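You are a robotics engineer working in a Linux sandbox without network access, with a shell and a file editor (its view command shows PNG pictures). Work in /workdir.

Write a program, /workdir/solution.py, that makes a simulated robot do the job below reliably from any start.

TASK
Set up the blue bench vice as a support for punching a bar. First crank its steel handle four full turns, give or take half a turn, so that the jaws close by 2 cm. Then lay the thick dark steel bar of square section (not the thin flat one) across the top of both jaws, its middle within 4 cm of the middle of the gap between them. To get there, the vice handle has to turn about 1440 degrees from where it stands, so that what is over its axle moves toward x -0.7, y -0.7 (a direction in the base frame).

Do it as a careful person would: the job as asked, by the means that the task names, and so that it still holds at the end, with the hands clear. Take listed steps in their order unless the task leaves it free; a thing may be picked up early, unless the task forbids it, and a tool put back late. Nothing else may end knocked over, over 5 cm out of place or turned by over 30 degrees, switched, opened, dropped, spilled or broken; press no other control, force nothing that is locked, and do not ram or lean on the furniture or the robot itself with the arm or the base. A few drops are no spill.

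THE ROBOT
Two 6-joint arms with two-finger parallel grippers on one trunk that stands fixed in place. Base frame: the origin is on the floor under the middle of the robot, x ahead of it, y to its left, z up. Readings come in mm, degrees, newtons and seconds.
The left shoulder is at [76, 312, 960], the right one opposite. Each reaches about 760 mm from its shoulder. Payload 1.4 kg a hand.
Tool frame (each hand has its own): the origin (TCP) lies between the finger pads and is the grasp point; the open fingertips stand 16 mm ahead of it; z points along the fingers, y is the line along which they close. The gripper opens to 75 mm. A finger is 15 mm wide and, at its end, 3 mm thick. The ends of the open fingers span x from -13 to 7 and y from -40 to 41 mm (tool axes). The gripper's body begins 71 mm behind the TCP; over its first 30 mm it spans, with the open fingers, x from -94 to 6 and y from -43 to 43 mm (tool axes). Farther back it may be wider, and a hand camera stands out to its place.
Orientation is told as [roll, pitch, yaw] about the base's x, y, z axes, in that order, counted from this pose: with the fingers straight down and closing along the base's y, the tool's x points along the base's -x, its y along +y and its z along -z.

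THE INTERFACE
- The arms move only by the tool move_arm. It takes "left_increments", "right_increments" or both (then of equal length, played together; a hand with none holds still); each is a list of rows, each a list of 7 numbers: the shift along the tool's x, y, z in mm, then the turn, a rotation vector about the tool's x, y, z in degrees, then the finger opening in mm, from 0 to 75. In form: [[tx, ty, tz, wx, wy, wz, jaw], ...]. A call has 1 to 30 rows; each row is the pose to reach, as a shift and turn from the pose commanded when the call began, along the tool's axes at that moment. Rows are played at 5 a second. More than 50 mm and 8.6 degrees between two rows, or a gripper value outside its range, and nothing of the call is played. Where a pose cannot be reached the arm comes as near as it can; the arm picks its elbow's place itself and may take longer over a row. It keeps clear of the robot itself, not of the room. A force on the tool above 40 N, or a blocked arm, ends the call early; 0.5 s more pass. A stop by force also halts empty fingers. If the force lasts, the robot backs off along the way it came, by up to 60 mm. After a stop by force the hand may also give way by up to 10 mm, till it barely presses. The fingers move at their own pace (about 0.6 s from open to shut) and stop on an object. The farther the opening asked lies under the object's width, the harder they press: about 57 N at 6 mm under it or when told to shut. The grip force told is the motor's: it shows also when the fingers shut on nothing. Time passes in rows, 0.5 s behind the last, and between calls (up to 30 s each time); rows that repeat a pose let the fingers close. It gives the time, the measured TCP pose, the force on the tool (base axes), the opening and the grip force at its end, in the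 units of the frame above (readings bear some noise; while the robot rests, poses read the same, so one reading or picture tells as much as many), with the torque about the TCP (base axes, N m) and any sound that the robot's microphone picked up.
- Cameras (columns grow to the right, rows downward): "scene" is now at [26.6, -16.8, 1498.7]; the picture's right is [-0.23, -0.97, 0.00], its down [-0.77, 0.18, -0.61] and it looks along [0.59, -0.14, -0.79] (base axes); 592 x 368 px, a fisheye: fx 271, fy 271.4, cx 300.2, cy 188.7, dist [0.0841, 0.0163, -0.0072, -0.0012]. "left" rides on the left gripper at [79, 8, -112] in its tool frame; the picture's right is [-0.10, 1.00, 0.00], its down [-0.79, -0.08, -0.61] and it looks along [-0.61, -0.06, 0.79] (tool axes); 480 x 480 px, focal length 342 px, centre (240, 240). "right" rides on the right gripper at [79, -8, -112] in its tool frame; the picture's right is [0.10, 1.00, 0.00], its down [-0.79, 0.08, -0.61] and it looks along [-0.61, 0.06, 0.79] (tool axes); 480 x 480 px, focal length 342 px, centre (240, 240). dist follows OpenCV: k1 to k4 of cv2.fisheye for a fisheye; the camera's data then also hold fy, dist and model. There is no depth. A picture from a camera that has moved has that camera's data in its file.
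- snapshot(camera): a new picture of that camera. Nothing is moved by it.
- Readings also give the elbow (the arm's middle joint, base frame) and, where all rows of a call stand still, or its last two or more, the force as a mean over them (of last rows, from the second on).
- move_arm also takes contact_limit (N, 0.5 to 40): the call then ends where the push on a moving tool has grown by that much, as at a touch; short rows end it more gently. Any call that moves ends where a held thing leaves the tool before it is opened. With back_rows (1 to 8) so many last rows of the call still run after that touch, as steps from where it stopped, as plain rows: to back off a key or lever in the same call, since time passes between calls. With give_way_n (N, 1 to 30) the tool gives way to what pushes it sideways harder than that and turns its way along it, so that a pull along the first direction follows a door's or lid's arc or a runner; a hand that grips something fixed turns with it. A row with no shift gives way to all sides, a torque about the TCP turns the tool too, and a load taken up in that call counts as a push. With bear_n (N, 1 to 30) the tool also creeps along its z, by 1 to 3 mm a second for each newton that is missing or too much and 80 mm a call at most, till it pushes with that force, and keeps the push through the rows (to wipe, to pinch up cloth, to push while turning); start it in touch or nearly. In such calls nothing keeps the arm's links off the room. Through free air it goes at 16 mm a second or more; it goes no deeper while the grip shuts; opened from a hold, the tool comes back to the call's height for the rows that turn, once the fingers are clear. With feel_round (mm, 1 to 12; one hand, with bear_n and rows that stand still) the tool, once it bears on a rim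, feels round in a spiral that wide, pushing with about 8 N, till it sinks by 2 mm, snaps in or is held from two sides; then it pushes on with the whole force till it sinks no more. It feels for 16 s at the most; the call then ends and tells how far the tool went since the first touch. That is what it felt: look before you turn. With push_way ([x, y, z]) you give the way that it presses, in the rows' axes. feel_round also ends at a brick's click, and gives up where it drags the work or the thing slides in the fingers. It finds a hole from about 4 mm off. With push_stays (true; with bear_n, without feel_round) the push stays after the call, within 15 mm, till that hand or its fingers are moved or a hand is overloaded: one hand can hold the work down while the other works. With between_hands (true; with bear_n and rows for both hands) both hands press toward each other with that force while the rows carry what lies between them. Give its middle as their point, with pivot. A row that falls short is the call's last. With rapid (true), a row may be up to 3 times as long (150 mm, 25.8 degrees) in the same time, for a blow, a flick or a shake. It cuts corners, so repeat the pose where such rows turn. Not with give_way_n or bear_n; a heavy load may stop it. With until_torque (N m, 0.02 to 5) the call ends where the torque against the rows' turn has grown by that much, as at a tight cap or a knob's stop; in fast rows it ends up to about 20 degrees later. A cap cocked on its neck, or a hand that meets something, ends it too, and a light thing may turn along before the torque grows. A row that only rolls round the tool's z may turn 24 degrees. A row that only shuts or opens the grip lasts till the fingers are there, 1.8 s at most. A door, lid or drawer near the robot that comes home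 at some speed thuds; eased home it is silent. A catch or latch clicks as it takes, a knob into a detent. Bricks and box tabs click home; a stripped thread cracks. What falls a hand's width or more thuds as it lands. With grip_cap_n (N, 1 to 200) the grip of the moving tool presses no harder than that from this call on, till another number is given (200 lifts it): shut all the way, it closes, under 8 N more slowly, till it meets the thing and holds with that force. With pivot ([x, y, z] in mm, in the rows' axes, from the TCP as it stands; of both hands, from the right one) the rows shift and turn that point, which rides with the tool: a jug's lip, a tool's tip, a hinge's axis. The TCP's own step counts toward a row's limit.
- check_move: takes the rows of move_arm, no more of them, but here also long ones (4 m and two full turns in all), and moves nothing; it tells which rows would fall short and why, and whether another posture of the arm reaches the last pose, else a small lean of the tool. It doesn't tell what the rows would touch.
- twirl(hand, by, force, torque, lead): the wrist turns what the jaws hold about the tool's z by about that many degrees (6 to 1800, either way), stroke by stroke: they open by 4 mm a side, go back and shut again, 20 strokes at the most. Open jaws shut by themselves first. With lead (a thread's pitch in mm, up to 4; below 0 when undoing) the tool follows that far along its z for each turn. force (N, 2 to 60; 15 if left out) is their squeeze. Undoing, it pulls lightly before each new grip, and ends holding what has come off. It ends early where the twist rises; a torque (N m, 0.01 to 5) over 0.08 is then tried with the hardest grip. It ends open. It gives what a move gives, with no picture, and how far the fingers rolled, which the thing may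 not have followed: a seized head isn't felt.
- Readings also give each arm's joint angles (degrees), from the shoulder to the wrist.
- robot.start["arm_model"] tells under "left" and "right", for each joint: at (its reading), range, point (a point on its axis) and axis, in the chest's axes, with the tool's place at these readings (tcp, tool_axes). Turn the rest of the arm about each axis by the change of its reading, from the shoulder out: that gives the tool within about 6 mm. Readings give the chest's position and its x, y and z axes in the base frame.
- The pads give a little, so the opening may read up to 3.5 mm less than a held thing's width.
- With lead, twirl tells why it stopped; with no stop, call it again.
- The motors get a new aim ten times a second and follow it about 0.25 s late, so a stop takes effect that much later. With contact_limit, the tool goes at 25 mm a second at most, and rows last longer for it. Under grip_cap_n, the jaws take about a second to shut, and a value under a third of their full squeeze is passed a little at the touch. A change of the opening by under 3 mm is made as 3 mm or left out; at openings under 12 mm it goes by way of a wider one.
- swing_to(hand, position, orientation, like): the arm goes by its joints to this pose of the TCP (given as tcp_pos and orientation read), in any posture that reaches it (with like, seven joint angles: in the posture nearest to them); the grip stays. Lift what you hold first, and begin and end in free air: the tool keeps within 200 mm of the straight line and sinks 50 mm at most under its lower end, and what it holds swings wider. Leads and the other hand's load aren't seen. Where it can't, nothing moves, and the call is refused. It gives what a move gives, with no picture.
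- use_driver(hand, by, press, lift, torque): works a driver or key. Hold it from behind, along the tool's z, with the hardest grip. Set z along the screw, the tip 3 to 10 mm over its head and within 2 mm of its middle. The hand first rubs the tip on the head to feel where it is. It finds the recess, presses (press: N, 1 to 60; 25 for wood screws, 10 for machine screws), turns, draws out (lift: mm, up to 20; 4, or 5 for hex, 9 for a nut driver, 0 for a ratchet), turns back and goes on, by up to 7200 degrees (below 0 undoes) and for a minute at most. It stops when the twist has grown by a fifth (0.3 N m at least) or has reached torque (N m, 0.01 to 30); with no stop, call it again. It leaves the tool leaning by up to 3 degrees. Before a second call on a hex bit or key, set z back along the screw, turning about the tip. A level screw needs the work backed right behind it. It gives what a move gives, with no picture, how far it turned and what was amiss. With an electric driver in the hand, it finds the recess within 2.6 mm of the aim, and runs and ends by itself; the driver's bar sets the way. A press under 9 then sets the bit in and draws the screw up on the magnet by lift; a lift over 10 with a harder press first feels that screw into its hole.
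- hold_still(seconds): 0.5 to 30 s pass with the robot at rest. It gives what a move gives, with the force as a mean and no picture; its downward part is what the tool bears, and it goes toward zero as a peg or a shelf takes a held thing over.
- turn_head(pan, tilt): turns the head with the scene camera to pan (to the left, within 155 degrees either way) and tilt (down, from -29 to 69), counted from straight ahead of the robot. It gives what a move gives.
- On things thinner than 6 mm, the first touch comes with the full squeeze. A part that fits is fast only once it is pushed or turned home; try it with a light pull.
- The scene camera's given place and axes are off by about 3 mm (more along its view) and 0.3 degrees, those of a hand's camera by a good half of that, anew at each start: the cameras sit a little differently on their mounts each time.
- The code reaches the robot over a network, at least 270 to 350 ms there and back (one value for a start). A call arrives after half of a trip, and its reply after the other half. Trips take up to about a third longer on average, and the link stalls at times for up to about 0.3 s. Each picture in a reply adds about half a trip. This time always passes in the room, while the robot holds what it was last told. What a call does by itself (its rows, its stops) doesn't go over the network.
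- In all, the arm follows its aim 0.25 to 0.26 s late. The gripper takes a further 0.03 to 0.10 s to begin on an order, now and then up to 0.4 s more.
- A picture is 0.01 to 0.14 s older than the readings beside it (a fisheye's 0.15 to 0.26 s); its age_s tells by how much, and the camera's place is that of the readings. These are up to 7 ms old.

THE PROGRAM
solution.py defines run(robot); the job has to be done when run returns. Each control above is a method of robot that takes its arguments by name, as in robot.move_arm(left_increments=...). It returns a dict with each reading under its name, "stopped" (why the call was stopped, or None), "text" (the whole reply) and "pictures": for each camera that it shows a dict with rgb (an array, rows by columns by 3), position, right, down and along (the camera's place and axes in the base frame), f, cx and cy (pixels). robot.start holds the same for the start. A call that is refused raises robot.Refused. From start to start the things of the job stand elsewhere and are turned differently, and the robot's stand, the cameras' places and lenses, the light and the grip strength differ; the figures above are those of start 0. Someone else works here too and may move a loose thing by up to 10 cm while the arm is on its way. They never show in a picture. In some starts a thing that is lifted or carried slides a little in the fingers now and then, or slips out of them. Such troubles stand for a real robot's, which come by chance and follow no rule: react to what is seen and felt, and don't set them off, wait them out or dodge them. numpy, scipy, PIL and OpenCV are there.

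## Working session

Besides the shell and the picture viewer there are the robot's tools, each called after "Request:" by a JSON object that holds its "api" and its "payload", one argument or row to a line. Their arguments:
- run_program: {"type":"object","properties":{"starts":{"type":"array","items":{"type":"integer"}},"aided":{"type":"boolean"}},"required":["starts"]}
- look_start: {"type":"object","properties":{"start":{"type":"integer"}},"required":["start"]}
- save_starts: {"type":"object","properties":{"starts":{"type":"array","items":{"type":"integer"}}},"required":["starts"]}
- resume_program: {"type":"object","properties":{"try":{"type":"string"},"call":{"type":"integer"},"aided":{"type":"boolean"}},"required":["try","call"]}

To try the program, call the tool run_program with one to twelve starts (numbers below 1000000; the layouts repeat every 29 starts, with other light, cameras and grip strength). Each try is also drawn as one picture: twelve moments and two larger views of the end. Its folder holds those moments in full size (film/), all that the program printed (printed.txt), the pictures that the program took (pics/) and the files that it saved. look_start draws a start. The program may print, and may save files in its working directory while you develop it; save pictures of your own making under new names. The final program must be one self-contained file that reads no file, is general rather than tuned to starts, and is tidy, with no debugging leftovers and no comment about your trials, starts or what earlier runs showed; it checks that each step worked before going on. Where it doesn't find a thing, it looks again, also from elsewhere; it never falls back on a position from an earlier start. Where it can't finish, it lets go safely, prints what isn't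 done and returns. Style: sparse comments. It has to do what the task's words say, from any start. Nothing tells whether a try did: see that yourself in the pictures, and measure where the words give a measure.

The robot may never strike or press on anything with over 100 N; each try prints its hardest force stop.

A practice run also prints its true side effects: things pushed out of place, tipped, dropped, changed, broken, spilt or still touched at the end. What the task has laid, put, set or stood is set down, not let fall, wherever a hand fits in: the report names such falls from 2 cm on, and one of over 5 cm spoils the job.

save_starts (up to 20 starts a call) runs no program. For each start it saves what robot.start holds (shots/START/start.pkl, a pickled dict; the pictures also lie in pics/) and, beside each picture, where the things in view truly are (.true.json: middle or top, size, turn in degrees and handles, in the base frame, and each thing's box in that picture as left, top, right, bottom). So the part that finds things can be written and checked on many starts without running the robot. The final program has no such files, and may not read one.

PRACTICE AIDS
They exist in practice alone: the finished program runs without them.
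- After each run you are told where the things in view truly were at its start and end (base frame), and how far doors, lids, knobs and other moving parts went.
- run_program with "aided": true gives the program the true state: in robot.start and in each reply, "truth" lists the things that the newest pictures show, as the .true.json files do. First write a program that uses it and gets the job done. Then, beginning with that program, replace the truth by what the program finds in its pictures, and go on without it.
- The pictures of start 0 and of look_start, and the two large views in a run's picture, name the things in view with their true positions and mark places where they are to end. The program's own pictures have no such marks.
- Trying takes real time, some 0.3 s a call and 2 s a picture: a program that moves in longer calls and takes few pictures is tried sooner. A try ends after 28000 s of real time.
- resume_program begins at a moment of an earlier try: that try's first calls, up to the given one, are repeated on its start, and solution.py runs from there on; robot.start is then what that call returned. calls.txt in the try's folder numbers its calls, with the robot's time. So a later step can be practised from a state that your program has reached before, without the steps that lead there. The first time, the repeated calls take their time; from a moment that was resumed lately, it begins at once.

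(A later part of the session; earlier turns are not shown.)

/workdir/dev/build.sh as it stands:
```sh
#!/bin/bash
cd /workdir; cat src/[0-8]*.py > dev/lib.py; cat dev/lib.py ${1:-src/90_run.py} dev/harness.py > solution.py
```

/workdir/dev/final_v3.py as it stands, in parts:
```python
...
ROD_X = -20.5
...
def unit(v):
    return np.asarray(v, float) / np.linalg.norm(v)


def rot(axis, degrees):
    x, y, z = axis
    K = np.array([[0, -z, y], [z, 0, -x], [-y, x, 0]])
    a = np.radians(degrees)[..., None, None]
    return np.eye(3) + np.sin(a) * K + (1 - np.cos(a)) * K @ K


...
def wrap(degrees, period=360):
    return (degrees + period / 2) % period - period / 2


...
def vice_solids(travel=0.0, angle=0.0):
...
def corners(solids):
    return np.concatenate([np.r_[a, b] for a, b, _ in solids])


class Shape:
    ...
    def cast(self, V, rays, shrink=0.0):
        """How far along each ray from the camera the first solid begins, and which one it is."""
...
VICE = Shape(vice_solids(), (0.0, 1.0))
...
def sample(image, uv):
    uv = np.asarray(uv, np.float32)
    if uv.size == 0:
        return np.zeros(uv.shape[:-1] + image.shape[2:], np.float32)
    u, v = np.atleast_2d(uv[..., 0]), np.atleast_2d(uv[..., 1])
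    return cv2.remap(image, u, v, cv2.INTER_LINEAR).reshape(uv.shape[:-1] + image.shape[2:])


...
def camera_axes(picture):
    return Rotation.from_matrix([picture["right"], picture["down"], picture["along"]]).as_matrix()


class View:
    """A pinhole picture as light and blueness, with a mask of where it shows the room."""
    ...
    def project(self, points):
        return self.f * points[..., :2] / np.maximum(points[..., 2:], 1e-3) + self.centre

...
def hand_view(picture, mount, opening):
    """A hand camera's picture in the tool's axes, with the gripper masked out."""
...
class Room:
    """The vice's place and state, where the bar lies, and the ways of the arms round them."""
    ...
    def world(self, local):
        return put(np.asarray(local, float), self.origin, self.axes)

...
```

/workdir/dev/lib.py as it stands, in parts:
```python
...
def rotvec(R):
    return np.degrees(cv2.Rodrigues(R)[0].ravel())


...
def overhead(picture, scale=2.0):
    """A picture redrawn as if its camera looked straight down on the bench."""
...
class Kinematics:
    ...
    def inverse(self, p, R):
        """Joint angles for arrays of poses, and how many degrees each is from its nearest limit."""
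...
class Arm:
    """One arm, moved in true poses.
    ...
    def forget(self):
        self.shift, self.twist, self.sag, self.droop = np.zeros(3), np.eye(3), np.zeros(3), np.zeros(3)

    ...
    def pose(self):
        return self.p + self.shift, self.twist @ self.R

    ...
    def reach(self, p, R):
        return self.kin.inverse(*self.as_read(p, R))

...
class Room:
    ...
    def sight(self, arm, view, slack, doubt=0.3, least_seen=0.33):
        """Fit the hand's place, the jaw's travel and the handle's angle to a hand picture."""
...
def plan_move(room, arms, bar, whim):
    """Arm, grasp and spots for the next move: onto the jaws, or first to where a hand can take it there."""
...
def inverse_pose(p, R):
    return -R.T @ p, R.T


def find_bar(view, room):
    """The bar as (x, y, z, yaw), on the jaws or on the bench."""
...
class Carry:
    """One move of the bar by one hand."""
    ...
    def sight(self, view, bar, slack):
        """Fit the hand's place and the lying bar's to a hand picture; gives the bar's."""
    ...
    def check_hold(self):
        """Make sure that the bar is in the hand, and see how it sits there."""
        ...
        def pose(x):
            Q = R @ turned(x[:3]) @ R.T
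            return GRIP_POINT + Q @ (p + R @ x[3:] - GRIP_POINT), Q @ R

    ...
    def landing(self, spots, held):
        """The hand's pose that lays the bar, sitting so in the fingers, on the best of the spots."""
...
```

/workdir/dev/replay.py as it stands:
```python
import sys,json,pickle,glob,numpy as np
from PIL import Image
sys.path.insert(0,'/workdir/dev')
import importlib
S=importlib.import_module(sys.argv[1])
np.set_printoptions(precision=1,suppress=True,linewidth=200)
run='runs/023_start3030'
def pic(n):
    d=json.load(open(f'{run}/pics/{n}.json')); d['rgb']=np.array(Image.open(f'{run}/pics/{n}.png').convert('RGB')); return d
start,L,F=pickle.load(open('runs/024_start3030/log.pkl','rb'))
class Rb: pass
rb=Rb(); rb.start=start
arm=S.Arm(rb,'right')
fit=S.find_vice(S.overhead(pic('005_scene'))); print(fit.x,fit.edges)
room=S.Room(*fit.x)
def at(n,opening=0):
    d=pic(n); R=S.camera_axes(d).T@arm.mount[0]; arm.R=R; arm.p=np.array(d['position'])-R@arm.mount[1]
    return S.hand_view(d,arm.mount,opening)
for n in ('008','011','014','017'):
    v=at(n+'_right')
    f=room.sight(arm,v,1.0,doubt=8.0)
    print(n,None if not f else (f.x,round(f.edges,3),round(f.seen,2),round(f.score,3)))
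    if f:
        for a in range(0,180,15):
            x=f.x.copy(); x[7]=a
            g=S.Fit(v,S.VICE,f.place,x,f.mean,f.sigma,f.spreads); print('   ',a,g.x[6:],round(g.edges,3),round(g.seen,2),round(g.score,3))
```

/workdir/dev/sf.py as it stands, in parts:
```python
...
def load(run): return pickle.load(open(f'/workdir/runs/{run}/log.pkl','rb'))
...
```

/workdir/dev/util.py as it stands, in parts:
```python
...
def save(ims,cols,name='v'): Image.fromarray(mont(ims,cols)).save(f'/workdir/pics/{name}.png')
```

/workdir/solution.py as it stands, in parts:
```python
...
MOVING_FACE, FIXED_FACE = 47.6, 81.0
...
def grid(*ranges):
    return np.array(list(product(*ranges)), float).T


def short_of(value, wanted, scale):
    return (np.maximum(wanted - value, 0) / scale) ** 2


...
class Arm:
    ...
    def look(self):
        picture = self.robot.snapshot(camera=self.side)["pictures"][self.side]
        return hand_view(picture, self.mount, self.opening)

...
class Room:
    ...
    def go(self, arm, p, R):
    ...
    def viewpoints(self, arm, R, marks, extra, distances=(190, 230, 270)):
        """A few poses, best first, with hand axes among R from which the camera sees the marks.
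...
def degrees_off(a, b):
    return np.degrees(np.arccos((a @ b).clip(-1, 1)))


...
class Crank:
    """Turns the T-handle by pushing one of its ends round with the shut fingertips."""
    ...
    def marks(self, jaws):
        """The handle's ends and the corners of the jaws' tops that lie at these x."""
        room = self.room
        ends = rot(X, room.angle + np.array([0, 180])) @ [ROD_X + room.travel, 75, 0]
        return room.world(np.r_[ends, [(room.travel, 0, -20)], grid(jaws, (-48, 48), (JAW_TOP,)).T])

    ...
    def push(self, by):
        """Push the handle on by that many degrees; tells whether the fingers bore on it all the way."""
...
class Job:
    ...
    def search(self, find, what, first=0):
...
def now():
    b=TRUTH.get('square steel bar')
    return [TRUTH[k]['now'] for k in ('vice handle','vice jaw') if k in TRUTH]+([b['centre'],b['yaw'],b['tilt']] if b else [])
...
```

```bash
cd /workdir && cat >> dev/replay.py <<'E'
print('---- lay')
room.travel,room.angle=20.0,1345.0
arm.forget(); arm.jaw=46
v=at('101_right',46); f=room.sight(arm,v,1.0); print(f.x,f.edges)
bar=S.find_bar(S.overhead(pic('098_scene')),room); print(bar)
left=S.Arm(rb,'left')
sh,tw=arm.shift,arm.twist; arm.forget()
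a,grasp,hold,spots=S.plan_move(room,[left,arm],bar,lambda n:0*np.zeros(n)); print(a.side,hold,spots)
arm.shift,arm.twist=sh,tw
c=S.Carry(room,arm); c.taken=S.inverse_pose(*hold); arm.held=c.taken; arm.opening=21.8; arm.jaw=0
for n in ('116','122'):
    v=at(n+'_right',21.8); arm.look=lambda:v
    c.check_hold(); print(n,'held',arm.held[0],S.rotvec(arm.held[1]@c.taken[1].T),'q now',arm.kin.inverse(arm.p,arm.R))
    p,R=c.landing(spots,arm.held); print('   landing',p,arm.reach(p,R),'turn',np.linalg.norm(S.rotvec(R@arm.pose[1].T)))
print(arm.kin.low,arm.kin.high)
E
python dev/replay.py final_v3 | sed -n '/---- lay/,$p'
```

```text
---- lay
[  -0.5    1.9   -1.8    2.1   -1.9   -0.5   19.7 1424.5] 0.7046399482135642
[ 235.9 -389.7  771.   -73.7]
right (array([-15. ,  -0. ,   6.5]), array([[-1.,  0.,  0.],
       [ 0.,  1.,  0.],
       [ 0.,  0., -1.]])) [(array([ 515.6, -306.3,  899. ,  -89.3]), 0.0), (array([ 515.5, -296.3,  899. ,  -89.3]), 2.777777777777778)]
116 held [-15.    0.    6.5] [0. 0. 0.] q now (array([-30. ,  -5.6,   0. , 147.1,  34.2,  93.4,  41.1]), array(27.9))
   landing [ 515.1 -321.3  906.6] (array([  3. ,  34.2,   0. ,  77. ,  60.9,  89.6, -89.5]), array(27.1)) turn 163.31061092572702
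122 held [-19.6  -1.3   9.4] [0.9 5.6 0.3] q now (array([ -0.3,  32.6,   0. ,  67.4,  71.9,  84.1, -92.6]), array(16.1))
   landing [ 515.7 -285.9  907.7] (array([-1.9, 33.8,  0. , 76.8, 60.1, 94.5, 85.4]), array(27.9)) turn 179.53987801113257
[-148.  -88.    0.    2.  -88.    2. -118.] [173. 118.   0. 175.  88. 178. 118.]
```

```bash
cd /workdir && cat src/40_arm.py | grep -n 'SHOW\|TRACE'; grep -n 'SHOW\|TRACE' src/*.py; ls runs/*/log.pkl | wc -l; ls runs/*/log.pkl | cut -d/ -f2 | cut -d_ -f1 | sort | uniq -c; df -h /workdir | tail -1; nproc
```

```text
src/50_crank.py:116:            TRACE(room, miss, force)
src/60_bar.py:98:    SHOW("head bar", on_jaws)
src/60_bar.py:99:    SHOW("head bar", on_bench)
src/60_bar.py:156:        SHOW("bar", fit)
src/60_bar.py:178:        SHOW("hold", fit)
src/60_bar.py:272:            TRACE2("down", depth, arm.pose[0] - p)
src/60_bar.py:299:                TRACE2("inspect", outline.mean(0), heading(outline[1] - outline[0]), outline[1][2] - outline[0][2])
71
      1 004
      1 005
      1 006
      1 007
      4 008
      3 009
     12 010
     12 011
      1 012
     12 013
      2 014
     10 015
      3 016
      3 018
      1 020
      3 022
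      1 024
/dev/vda        252G  4.4G   77G   6% /
2
```

```bash
cd /workdir && cat > dev/mk_handle_set.py <<'E'
import sys,pickle,glob,numpy as np
sys.path.insert(0,'/workdir/dev')
import final_v3 as S
out=[]
C0=S.corners(S.vice_solids()); nf=6*8
for path in sorted(glob.glob('runs/0*/log.pkl')):
    try: start,L,F=pickle.load(open(path,'rb'))
    except Exception as e: print(path,e); continue
    for e in F:
        if len(e)<10 or e[0]!='vice' or len(e[8])!=len(C0): continue
        tag,n,rgb,axes,position,f,centre,clear,V,_=e
        truth=None
        for name,kw,r in L[:n]:
            if name=='miss': continue
            for t in r.get('truth',[]):
                if t['name']=='vice handle': truth=t['now']; at=r
        if truth is None or L[n-1][2] is not at: continue
        A,B=C0[-nf:],V[-nf:]
        U,_,Wt=np.linalg.svd((B-B.mean(0)).T@(A-A.mean(0))); R=U@np.diag([1,1,np.linalg.det(U@Wt)])@Wt; t=B.mean(0)-R@A.mean(0)
        loc=(V-t)@R
        travel=loc[-nf-1,0]-C0[-nf-1,0]
        d=loc[48:64].mean(0)-loc[32:48].mean(0); ang=np.degrees(np.arctan2(d[2],d[1]))
        out.append(dict(path=path,n=n,rgb=rgb,axes=axes,position=position,f=f,centre=centre,clear=clear,R=R,t=t,travel=travel,angle=ang,truth=truth))
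pickle.dump(out,open('dev/handle_set.pkl','wb'))
err=np.array([S.wrap(o['angle']-o['truth'],180) for o in out])
print(len(out),(abs(err)>10).sum(),np.percentile(abs(err),[50,75,90]))
E
python dev/mk_handle_set.py
```

```text
runs/004_start0/log.pkl too many values to unpack (expected 3)
runs/006_start0/log.pkl too many values to unpack (expected 3)
runs/007_start0/log.pkl too many values to unpack (expected 3)
438 7 [0.36074436 0.6203553  1.03260836]
```

```bash
cd /workdir && cat > dev/t_handle.py <<'E'
import sys,pickle,json,numpy as np,cv2,time
from PIL import Image
sys.path.insert(0,'/workdir/dev')
import final_v3 as S
from final_v3 import *
np.set_printoptions(precision=2,suppress=True,linewidth=200)
D=pickle.load(open('dev/handle_set.pkl','rb'))
def extra():
    run='runs/023_start3030'
    def pic(n):
        d=json.load(open(f'{run}/pics/{n}.json')); d['rgb']=np.array(Image.open(f'{run}/pics/{n}.png').convert('RGB')); return d
    start,L,F=pickle.load(open('runs/024_start3030/log.pkl','rb'))
    class Rb: pass
    rb=Rb(); rb.start=start
    arm=S.Arm(rb,'right'); room=S.Room(514.8,-232,-89.3); out=[]
    for n,tr,truth in (('008',0,0),('011',0,0),('014',0,0),('017',0,0),('020',0,0),('091',19,1344.8),('093',19,1344.8)):
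        d=pic(n+'_right'); R=S.camera_axes(d).T@arm.mount[0]; arm.R=R; arm.p=np.array(d['position'])-R@arm.mount[1]
        v=S.hand_view(d,arm.mount,0); room.travel=tr
        f=room.sight(arm,v,1.0,doubt=8.0); p,R=arm.pose
        loc=lambda q:v.local((room.world(q)-p)@R)
        t=loc(np.zeros(3)); out.append(dict(path=run,n=n,rgb=v.rgb,axes=v.axes,position=v.position,f=v.f,centre=v.centre,clear=v.clear>.5,R=(loc(np.eye(3))-t).T,t=t,travel=f.x[6],angle=f.x[7],truth=truth))
    return out
if not any('023_' in o['path'] for o in D):
    D+=extra(); pickle.dump(D,open('dev/handle_set.pkl','wb'))
A=np.arange(0,180,3.0)
def feats(o):
    view=View(o['rgb'],o['axes'],o['position'],o['f'],o['centre'],o['clear'])
    local=lambda q:q@o['R'].T+o['t']
    s=np.r_[-78:-15:3,18:79:3].astype(float)
    out=[]
    for a in A:
        P=local((ROD_X+o['travel'])*X+np.outer(s,rot(X,a)@Y))
        V=local(corners(vice_solids(o['travel'],a)))
        solid=VICE.cast(V,P)[1]
        uv=view.project(P); along=unit(uv[-1]-uv[0]); normal=along[::-1]*[1,-1]
        r=(view.f*np.where(abs(s)<72,4.9,7.7)/P[:,2])[:,None,None]
        u=np.array([-1.9,-1.5,-1,-.5,0,.5,1,1.5,1.9])[:,None]
        at=uv[:,None]+r*u*normal
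        ok=np.isin(solid,(1,2,3))[:,None]&(sample(view.clear,at)>.99)
        sl=[np.linalg.norm(sample(view.tone,at+d)-sample(view.tone,at-d),axis=2) for d in (normal,along)]
        out.append(np.dstack([ok,*sl,sample(view.tone,at)]))
    return np.array(out)
t=time.time(); Fs=[feats(o) for o in D]; print((time.time()-t)/len(D))
pickle.dump((np.array(Fs,np.float32),np.array([o['truth'] for o in D])),open('dev/handle_feats.pkl','wb'))
E
python dev/t_handle.py
```

```text
0.038252161326033346
```

```bash
cd /workdir && cat > dev/t_handle2.py <<'E'
import pickle,numpy as np
np.set_printoptions(precision=2,suppress=True,linewidth=200)
F,T=pickle.load(open('dev/handle_feats.pkl','rb')); D=pickle.load(open('dev/handle_set.pkl','rb'))
A=np.arange(0,180,3.0); wrap=lambda d,p:(d+p/2)%p-p/2
ok,gn,ga,li,bl=[F[...,k] for k in range(5)]   # view, angle, s, u
print('truth spread',np.histogram(T%180,12,(0,180))[0])
sq=lambda g,k=0.15:g/(g+k)
def ev(name,S):
    best=A[S.argmax(1)]; err=abs(wrap(best-T,180))
    off=abs(wrap(A-T[:,None],180))
    right=np.where(off<=6,S,-9).max(1); wrong=np.where(off>20,S,-9).max(1)
    print('%-22s wrong %3d'%(name,(err>10).sum()),'right',np.percentile(right,[0,1,5,50]),'wrong',np.percentile(wrong,[50,95,99,100]),'margin',np.percentile(right-wrong,[0,1,5,50]), 'last',(right-wrong)[-7:])
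    return err,right,wrong
def tot(v,m,k=1.0): return (v*m).sum(2)/m.shape[2]**(1-k)/np.maximum(m.sum(2),8)**k
coh=sq(gn)-sq(ga)
inner=ok[...,2:7].min(-1); allok=ok.min(-1)
for k in (0,0.5,1):
    print('k',k)
    c1=coh[...,2:7].mean(-1); c2=coh[...,[2,6]].mean(-1); c3=coh[...,[2,6]].min(-1)
    ev('coh all',tot(c1,inner,k)); ev('coh edges',tot(c2,inner,k)); ev('coh min edge',tot(c3,inner,k))
    b=np.tanh(3*(bl[...,3:6].mean(-1)-bl[...,[1,7]].mean(-1))); m=ok[...,1:8].min(-1)
    ev('blue',tot(b,m,k))
    bm=np.tanh(3*(bl[...,3:6].mean(-1)-bl[...,[1,7]].max(-1)))
    ev('blue max',tot(bm,m,k))
    l=np.tanh(2*(li[...,3:6].mean(-1)-li[...,[1,7]].max(-1)))
    ev('light max',tot(l,m,k))
    ev('coh+blue',tot(c1+0.5*b,m,k)); ev('cohmin+bluemax',tot(c3+0.5*bm,m,k)); ev('coh+bluemax',tot(c1+0.5*bm,m,k)); ev('coh+bm+l',tot(c1+0.5*bm+0.3*l,m,k))
E
python dev/t_handle2.py
```

```text
truth spread [332  15   0   0   0   2   0   0   0  12   0  84]
k 0
coh all                wrong  77 right [0.   0.   0.   0.31] wrong [0.13 0.25 0.28 0.31] margin [-0.04 -0.02 -0.01  0.14] last [0.16 0.07 0.1  0.11 0.18 0.04 0.08]
coh edges              wrong  83 right [0.   0.   0.   0.34] wrong [0.13 0.21 0.22 0.27] margin [-0.06 -0.03 -0.01  0.19] last [0.3  0.08 0.08 0.17 0.22 0.07 0.25]
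coh min edge           wrong  44 right [-0.01  0.    0.    0.26] wrong [0.03 0.09 0.11 0.18] margin [-0.04 -0.01 -0.    0.22] last [0.35 0.1  0.11 0.21 0.28 0.11 0.25]
blue                   wrong  97 right [0.   0.   0.   0.44] wrong [0.22 0.32 0.4  0.47] margin [-0.21 -0.12 -0.07  0.25] last [0.48 0.22 0.18 0.29 0.16 0.13 0.36]
blue max               wrong  90 right [-0.17 -0.07  0.    0.35] wrong [0.01 0.04 0.07 0.14] margin [-0.2  -0.06 -0.01  0.34] last [0.66 0.33 0.3  0.38 0.27 0.03 0.2 ]
light max              wrong  69 right [-0.3   0.    0.    0.55] wrong [0.14 0.24 0.3  0.33] margin [-0.37 -0.11 -0.02  0.4 ] last [0.66 0.27 0.25 0.39 0.53 0.05 0.39]
coh+blue               wrong  79 right [0.   0.   0.   0.48] wrong [0.15 0.3  0.46 0.49] margin [-0.11 -0.06 -0.04  0.31] last [0.4  0.22 0.26 0.31 0.31 0.17 0.33]
cohmin+bluemax         wrong  19 right [-0.04  0.    0.    0.41] wrong [-0.01  0.02  0.07  0.22] margin [-0.03 -0.01  0.    0.42] last [0.77 0.31 0.3  0.42 0.4  0.15 0.41]
coh+bluemax            wrong  59 right [0.   0.   0.   0.45] wrong [0.   0.14 0.27 0.32] margin [-0.02 -0.01 -0.    0.4 ] last [0.57 0.27 0.31 0.37 0.38 0.12 0.32]
coh+bm+l               wrong  27 right [-0.01  0.    0.    0.61] wrong [0.01 0.13 0.31 0.36] margin [-0.11 -0.   -0.    0.56] last [0.85 0.38 0.43 0.53 0.56 0.19 0.46]
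k 0.5
coh all                wrong  76 right [0.   0.   0.   0.36] wrong [0.15 0.26 0.31 0.32] margin [-0.07 -0.03 -0.02  0.17] last [0.16 0.11 0.15 0.14 0.22 0.05 0.09]
coh edges              wrong  81 right [0.   0.   0.   0.39] wrong [0.15 0.21 0.24 0.28] margin [-0.13 -0.06 -0.03  0.23] last [0.31 0.12 0.12 0.22 0.28 0.1  0.26]
coh min edge           wrong  45 right [-0.01  0.    0.    0.31] wrong [0.03 0.1  0.12 0.21] margin [-0.05 -0.02 -0.    0.27] last [0.36 0.14 0.16 0.27 0.33 0.13 0.26]
blue                   wrong  99 right [0.   0.   0.   0.55] wrong [0.28 0.42 0.44 0.47] margin [-0.39 -0.22 -0.14  0.25] last [0.48 0.32 0.26 0.32 0.19 0.13 0.31]
blue max               wrong  90 right [-0.18 -0.08  0.    0.43] wrong [0.01 0.06 0.09 0.19] margin [-0.22 -0.07 -0.02  0.42] last [0.67 0.48 0.43 0.51 0.33 0.04 0.21]
light max              wrong  70 right [-0.47  0.    0.    0.7 ] wrong [0.2  0.34 0.4  0.47] margin [-0.61 -0.18 -0.05  0.48] last [0.6  0.34 0.31 0.45 0.62 0.03 0.32]
coh+blue               wrong  79 right [0.  0.  0.  0.6] wrong [0.18 0.31 0.5  0.52] margin [-0.22 -0.12 -0.08  0.39] last [0.4  0.32 0.37 0.41 0.38 0.19 0.35]
cohmin+bluemax         wrong  19 right [-0.05  0.    0.    0.51] wrong [-0.02  0.03  0.08  0.31] margin [-0.04 -0.01  0.    0.54] last [0.79 0.44 0.43 0.57 0.5  0.18 0.44]
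coh+bluemax            wrong  59 right [0.   0.   0.   0.54] wrong [0.01 0.16 0.29 0.35] margin [-0.03 -0.02 -0.01  0.51] last [0.58 0.39 0.45 0.5  0.46 0.13 0.34]
coh+bm+l               wrong  27 right [-0.01  0.    0.    0.75] wrong [0.01 0.17 0.34 0.43] margin [-0.15 -0.01 -0.    0.71] last [0.86 0.55 0.62 0.71 0.69 0.22 0.46]
k 1
coh all                wrong  79 right [0.  0.  0.  0.4] wrong [0.18 0.27 0.34 0.36] margin [-0.13 -0.07 -0.05  0.19] last [0.15 0.15 0.21 0.18 0.28 0.08 0.1 ]
coh edges              wrong  82 right [0.   0.   0.   0.46] wrong [0.17 0.25 0.29 0.37] margin [-0.3  -0.1  -0.05  0.27] last [0.32 0.18 0.18 0.26 0.36 0.12 0.27]
coh min edge           wrong  45 right [-0.01  0.    0.    0.37] wrong [0.04 0.12 0.17 0.3 ] margin [-0.08 -0.04 -0.    0.31] last [0.37 0.2  0.23 0.33 0.4  0.14 0.27]
blue                   wrong 108 right [0.   0.   0.   0.64] wrong [0.34 0.58 0.63 0.77] margin [-0.77 -0.47 -0.32  0.23] last [0.48 0.45 0.37 0.31 0.22 0.11 0.24]
blue max               wrong  88 right [-0.2  -0.09  0.    0.54] wrong [0.01 0.09 0.14 0.27] margin [-0.25 -0.1  -0.04  0.5 ] last [0.68 0.7  0.63 0.7  0.39 0.05 0.21]
light max              wrong  72 right [-0.73  0.    0.    0.87] wrong [0.28 0.48 0.56 0.66] margin [-1.01 -0.36 -0.1   0.53] last [0.51 0.39 0.34 0.44 0.72 0.   0.21]
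coh+blue               wrong  79 right [0.   0.   0.   0.72] wrong [0.22 0.38 0.56 0.69] margin [-0.43 -0.25 -0.18  0.46] last [0.39 0.46 0.54 0.52 0.48 0.2  0.37]
cohmin+bluemax         wrong  18 right [-0.07  0.    0.    0.62] wrong [-0.02  0.05  0.1   0.44] margin [-0.1  -0.03  0.    0.65] last [0.81 0.64 0.62 0.77 0.62 0.22 0.47]
coh+bluemax            wrong  59 right [0.   0.   0.   0.67] wrong [0.01 0.2  0.32 0.5 ] margin [-0.08 -0.04 -0.02  0.6 ] last [0.59 0.56 0.65 0.66 0.56 0.15 0.36]
coh+bm+l               wrong  27 right [-0.01  0.    0.    0.92] wrong [0.02 0.2  0.36 0.61] margin [-0.2  -0.02 -0.    0.88] last [0.87 0.79 0.9  0.95 0.85 0.24 0.46]
```

```bash
cd /workdir && cat > dev/t_handle3.py <<'E'
exec(open('dev/t_handle2.py').read().split("for k in (0,0.5,1)")[0])
m=ok[...,1:8].min(-1); it=np.round((T%180)/3).astype(int)%60
vis=m[np.arange(len(T)),it].mean(1); print('vis',np.histogram(vis,10,(0,1))[0])
sel=vis>0.25
def ev(name,S):
    best=A[S.argmax(1)]; err=abs(wrap(best-T,180)); off=abs(wrap(A-T[:,None],180))
    right=np.where(off<=6,S,-9).max(1); wrong=np.where(off>20,S,-9).max(1)
    print('%-16s wrong %3d'%(name,(err[sel]>10).sum()),'right',np.percentile(right[sel],[0,1,5,50]),'wrong(all)',np.percentile(wrong,[50,95,99,100]),'margin',np.percentile((right-wrong)[sel],[0,1,5,50]),'err',np.percentile(err[sel],[50,95,100]))
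    return right,wrong,best
c1=coh[...,2:7].mean(-1); c3=coh[...,[2,6]].min(-1)
bm=np.tanh(3*(bl[...,3:6].mean(-1)-bl[...,[1,7]].max(-1))); b=np.tanh(3*(bl[...,3:6].mean(-1)-bl[...,[1,7]].mean(-1)))
l=np.tanh(2*(li[...,3:6].mean(-1)-li[...,[1,7]].max(-1)))
for k in (0,0.5):
    for name,v in (('c3',c3),('c3+.25bm',c3+.25*bm),('c3+.5bm',c3+.5*bm),('c3+.25b',c3+.25*b),('c3+.25bm+.15l',c3+.25*bm+.15*l),('c3+.3bm+.3l',c3+.3*bm+.3*l),('c3+.3l',c3+.3*l)):
        r,w,best=ev(name,tot(v,m,k))
r,w,best=ev('c3',tot(c3+.25*bm,m,0.5))
for i in np.argsort(np.where(sel,r-w,9))[:8]: print(i,D[i]['path'],D[i]['n'],vis[i].round(2),T[i],best[i],r[i].round(2),w[i].round(2))
for i in np.argsort(-w)[:8]: print(i,D[i]['path'],D[i]['n'],vis[i].round(2),T[i],best[i],r[i].round(2),w[i].round(2))
E
python dev/t_handle3.py
```

```text
truth spread [332  15   0   0   0   2   0   0   0  12   0  84]
vis [ 84   1   5   8   9  89  18  18  30 183]
c3               wrong   5 right [-0.01  0.05  0.09  0.32] wrong(all) [0.03 0.09 0.11 0.18] margin [-0.04  0.01  0.06  0.26] err [ 0.2   3.34 49.6 ]
c3+.25bm         wrong   0 right [0.   0.04 0.13 0.4 ] wrong(all) [0.   0.03 0.07 0.19] margin [0.   0.05 0.13 0.42] err [0.1 3.  9. ]
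c3+.5bm          wrong   2 right [-0.04  0.01  0.18  0.5 ] wrong(all) [-0.01  0.02  0.07  0.22] margin [-0.03  0.05  0.19  0.53] err [ 0.1  3.  66.3]
c3+.25b          wrong   1 right [0.03 0.08 0.15 0.44] wrong(all) [0.02 0.08 0.17 0.23] margin [0.01 0.07 0.14 0.41] err [ 0.2  3.  10.7]
c3+.25bm+.15l    wrong   2 right [0.01 0.06 0.17 0.52] wrong(all) [0.   0.06 0.09 0.21] margin [-0.03  0.07  0.16  0.49] err [ 0.1  3.  46.6]
c3+.3bm+.3l      wrong   2 right [0.01 0.06 0.2  0.65] wrong(all) [0.02 0.09 0.12 0.24] margin [-0.07  0.06  0.2   0.62] err [ 0.1  3.  46.6]
c3+.3l           wrong   5 right [0.03 0.08 0.16 0.52] wrong(all) [0.03 0.1  0.14 0.21] margin [-0.08  0.04  0.14  0.46] err [ 0.2  3.  46.6]
c3               wrong   5 right [-0.01  0.06  0.13  0.35] wrong(all) [0.03 0.1  0.13 0.21] margin [-0.06  0.02  0.09  0.29] err [ 0.2   4.92 49.6 ]
c3+.25bm         wrong   0 right [0.   0.04 0.18 0.45] wrong(all) [0.   0.04 0.08 0.26] margin [0.   0.06 0.18 0.47] err [0.1 3.  9. ]
c3+.5bm          wrong   2 right [-0.05  0.01  0.25  0.56] wrong(all) [-0.02  0.03  0.08  0.31] margin [-0.04  0.06  0.26  0.59] err [ 0.1  3.  66.3]
c3+.25b          wrong   2 right [0.03 0.1  0.22 0.48] wrong(all) [0.03 0.09 0.19 0.33] margin [-0.    0.08  0.18  0.44] err [ 0.1  3.  12. ]
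c3+.25bm+.15l    wrong   2 right [0.02 0.07 0.24 0.57] wrong(all) [0.   0.08 0.11 0.3 ] margin [-0.04  0.09  0.21  0.55] err [ 0.1  3.  46.6]
c3+.3bm+.3l      wrong   2 right [0.01 0.07 0.31 0.71] wrong(all) [0.02 0.12 0.16 0.35] margin [-0.09  0.07  0.27  0.67] err [ 0.1  3.  46.6]
c3+.3l           wrong   4 right [0.03 0.11 0.23 0.57] wrong(all) [0.05 0.15 0.19 0.29] margin [-0.11  0.05  0.19  0.5 ] err [ 0.1  3.  46.6]
c3               wrong   0 right [0.   0.04 0.18 0.45] wrong(all) [0.   0.04 0.08 0.26] margin [0.   0.06 0.18 0.47] err [0.1 3.  9. ]
385 runs/018_start85/log.pkl 59 0.52 499.4 138.0 0.01 0.01
14 runs/009_start10/log.pkl 70 0.98 1408.6 141.0 0.03 0.02
13 runs/009_start10/log.pkl 68 0.95 1408.6 153.0 0.0 -0.02
395 runs/018_start86/log.pkl 63 0.74 497.7 138.0 0.02 -0.02
377 runs/018_start68/log.pkl 63 0.81 499.1 138.0 0.05 -0.03
11 runs/009_start10/log.pkl 8 0.45 -0.0 171.0 0.1 0.0
386 runs/018_start85/log.pkl 61 0.86 499.4 138.0 0.08 -0.03
324 runs/015_start73/log.pkl 45 0.5 549.3 9.0 0.09 -0.04
272 runs/014_start72/log.pkl 98 0.5 1448.8 6.0 0.45 0.26
1 runs/008_start2/log.pkl 4 1.0 -0.0 177.0 0.41 0.17
3 runs/008_start27/log.pkl 4 1.0 -0.0 177.0 0.38 0.12
267 runs/014_start72/log.pkl 8 0.9 -0.0 0.0 0.63 0.09
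124 runs/011_start39/log.pkl 6 0.86 -0.0 3.0 0.57 0.08
417 runs/022_start72/log.pkl 8 0.93 -0.0 3.0 0.62 0.08
61 runs/010_start43/log.pkl 71 0.57 1458.8 18.0 0.49 0.08
229 runs/013_start72/log.pkl 8 0.9 -0.0 0.0 0.64 0.07
```

```bash
cd /workdir && cat > dev/t_handle4.py <<'E'
import sys,pickle,numpy as np,cv2
sys.path.insert(0,'/workdir/dev')
from final_v3 import *
from PIL import Image
D=pickle.load(open('dev/handle_set.pkl','rb'))
ims=[]
for i in map(int,sys.argv[1:]):
    o=D[i]; im=o['rgb'].copy()
    P=((ROD_X+o['travel'])*X+np.outer([-90,90],rot(X,o['truth'])@Y))@o['R'].T+o['t']
    for u in o['f']*P[:,:2]/P[:,2:]+o['centre']: cv2.circle(im,tuple(int(x) for x in u),3,(255,0,0),-1)
    cv2.putText(im,str(i),(5,20),0,.7,(255,255,0),2); ims.append(im)
Image.fromarray(np.vstack([np.hstack(ims[k:k+3]) for k in range(0,len(ims),3)])).save('/tmp/a.png')
E
python dev/t_handle4.py 385 14 395 377 272 1
```

```text
Traceback (most recent call last):
  File "/workdir/dev/t_handle4.py", line 12, in <module>
    Image.fromarray(np.vstack([np.hstack(ims[k:k+3]) for k in range(0,len(ims),3)])).save('/tmp/a.png')
                               ~~~~~~~~~^^^^^^^^^^^^
ValueError: all the input array dimensions except for the concatenation axis must match exactly, but along dimension 0, the array at index 0 has size 480 and the array at index 2 has size 500
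```

View /tmp/a.png

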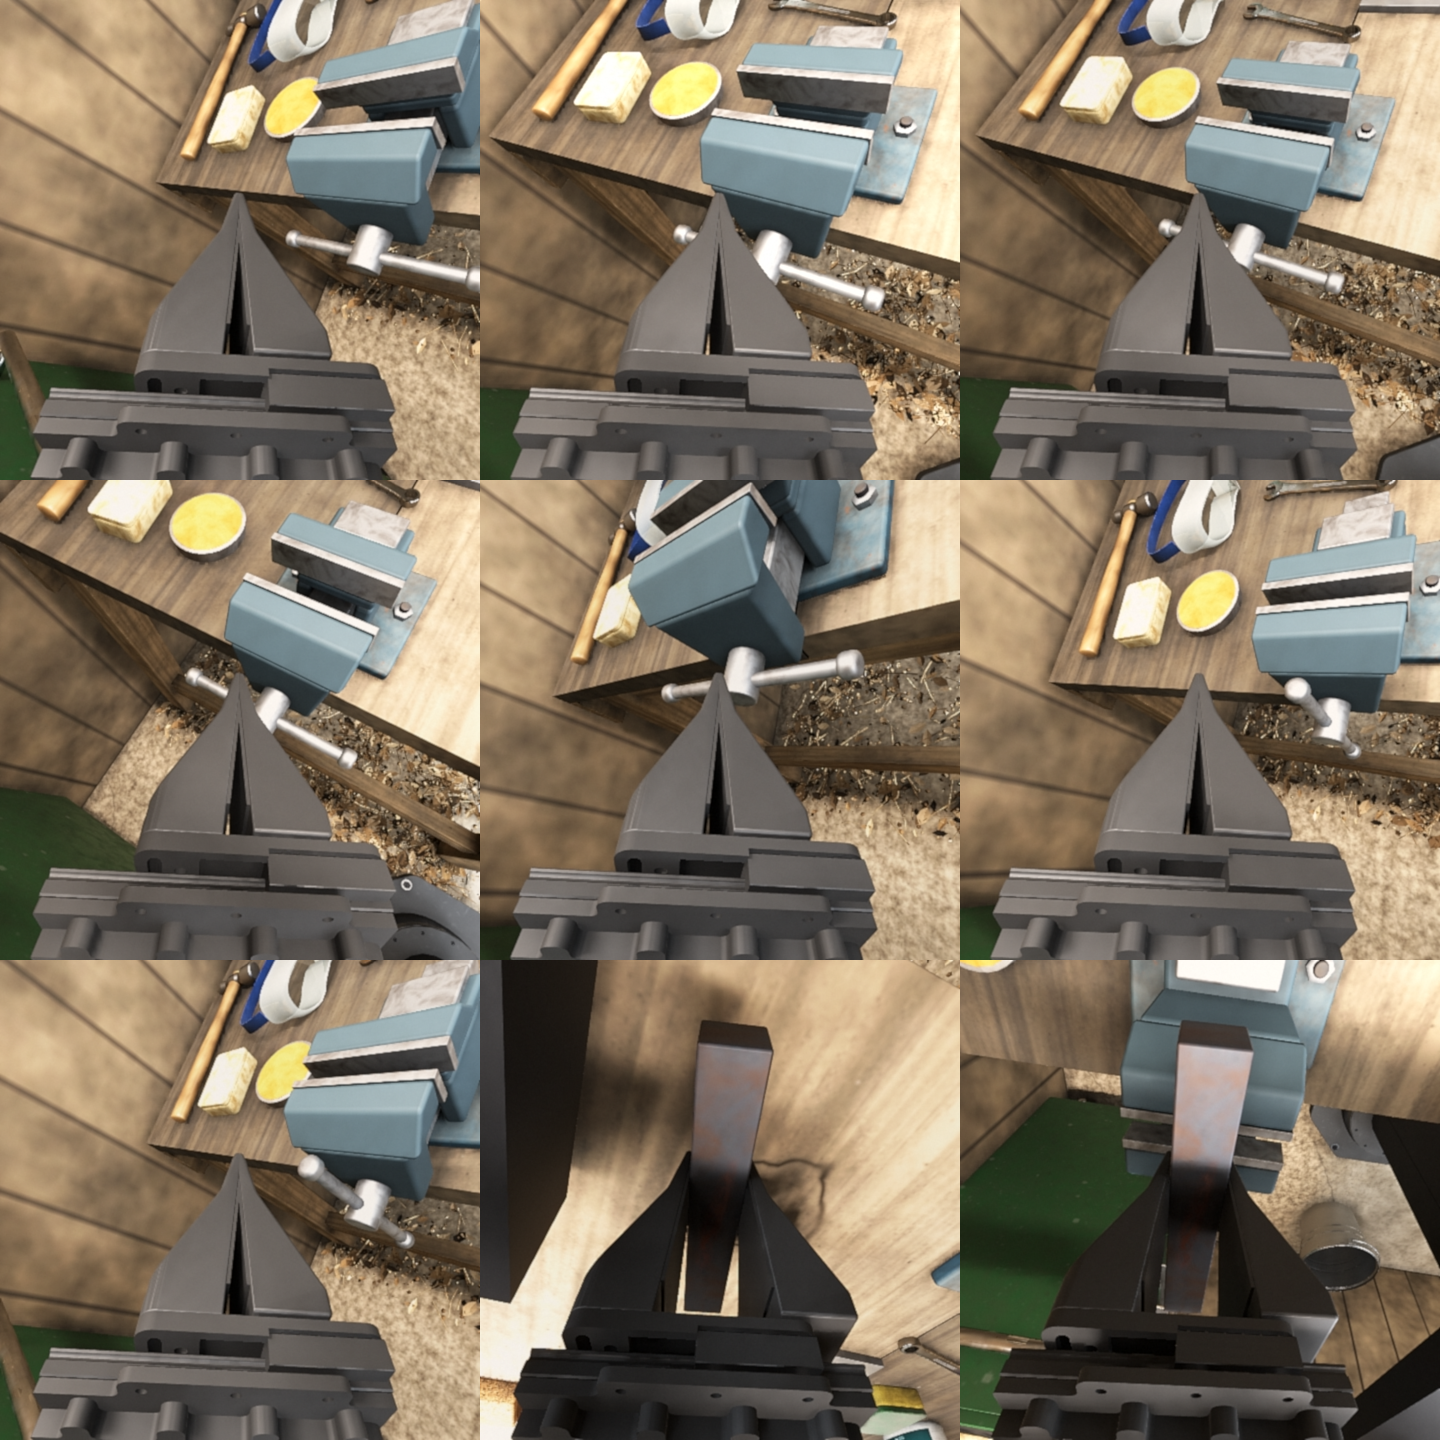

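```bash
cd /workdir && python dev/t_handle4.py 385 14 395 377 272 11
```

```text
(no output)
```

View /tmp/a.png

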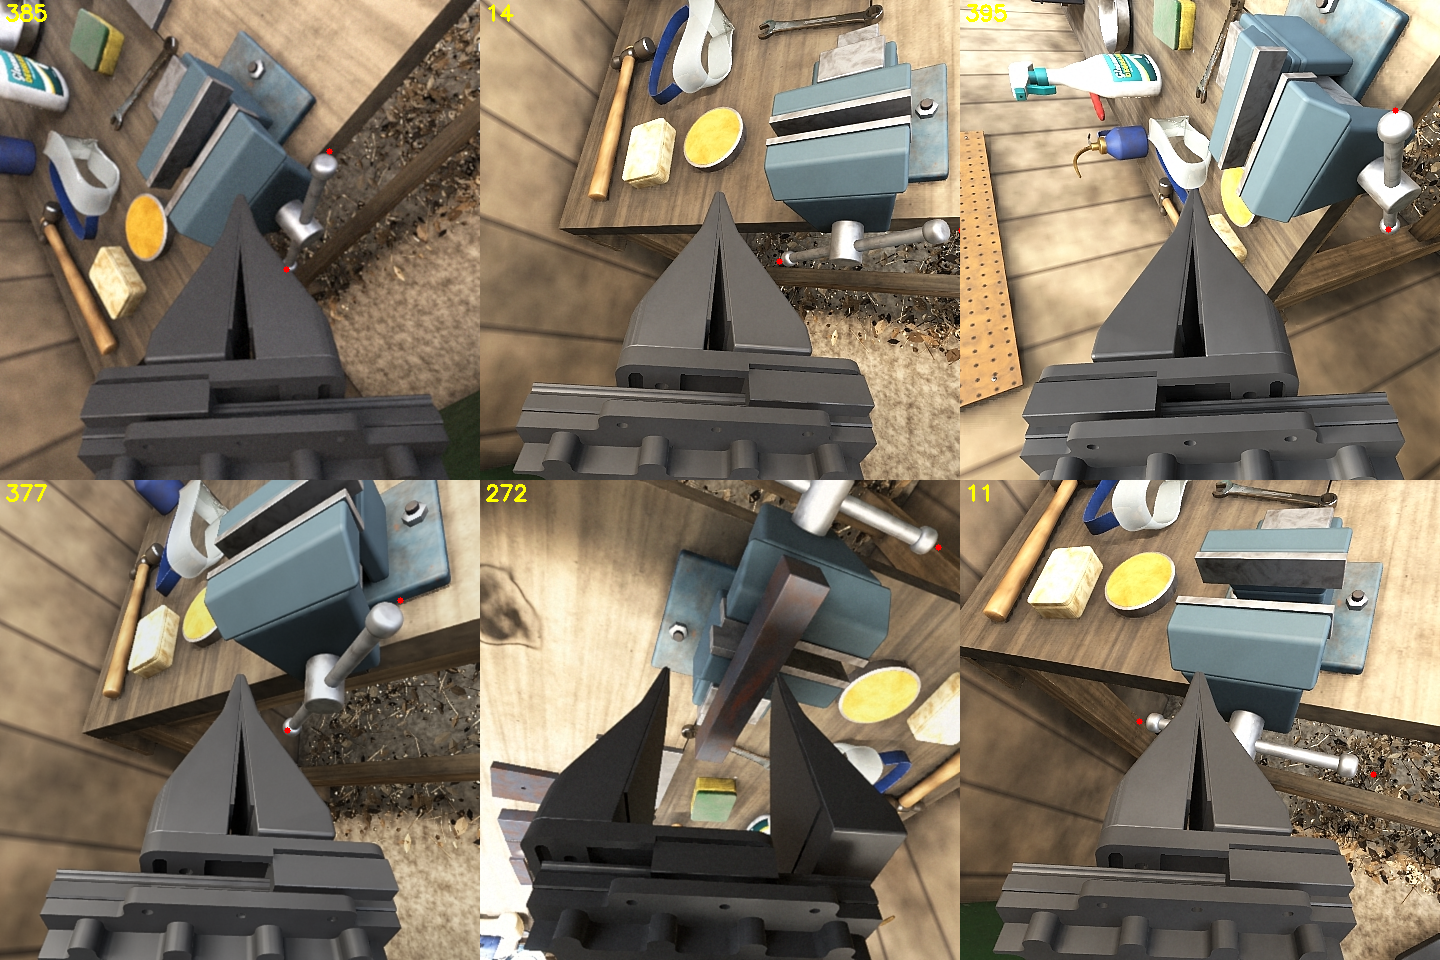

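```bash
cd /workdir && cat > dev/collect_handle.py <<'E'

def _collect(robot):
    job = Job(robot)
    room = job.room = Room(*job.search(find_vice, "the vice").x)
    c = Crank(room, job.arms); arm = c.arm; arm.jaw = 0.0
    for k in range(6):
        room.angle, room.travel = now()[:2]
        def extra(p, R, line):
            return (((degrees_off(line, room.axes[:, 0]) - 58) / 8) ** 2 + short_of(degrees_off(line, Z), 130, 8)
                    + (degrees_off(R[..., 2], c.R[:, 2]) / 40) ** 2 + (degrees_off(R[..., 0], c.R[:, 0]) / 40) ** 2)
        pitch, yaw, roll = grid(range(0, 51, 10), range(-30, 31, 15), range(-45, 46, 15))
        R = room.axes @ rot(Z, yaw) @ rot(Y, pitch) @ room.axes.T @ c.R @ rot(Z, roll)
        for pose in room.viewpoints(arm, R, c.marks((room.travel + 18, room.travel + MOVING_FACE, 108)), extra)[:3]:
            room.go(arm, *pose)
            room.sight(arm, arm.look(), 1.0, doubt=8.0)
        if k < 5:
            c.push(30)
_run = _collect
E
bash dev/build.sh && cat dev/collect_handle.py >> solution.py
```

```text
(no output)
```

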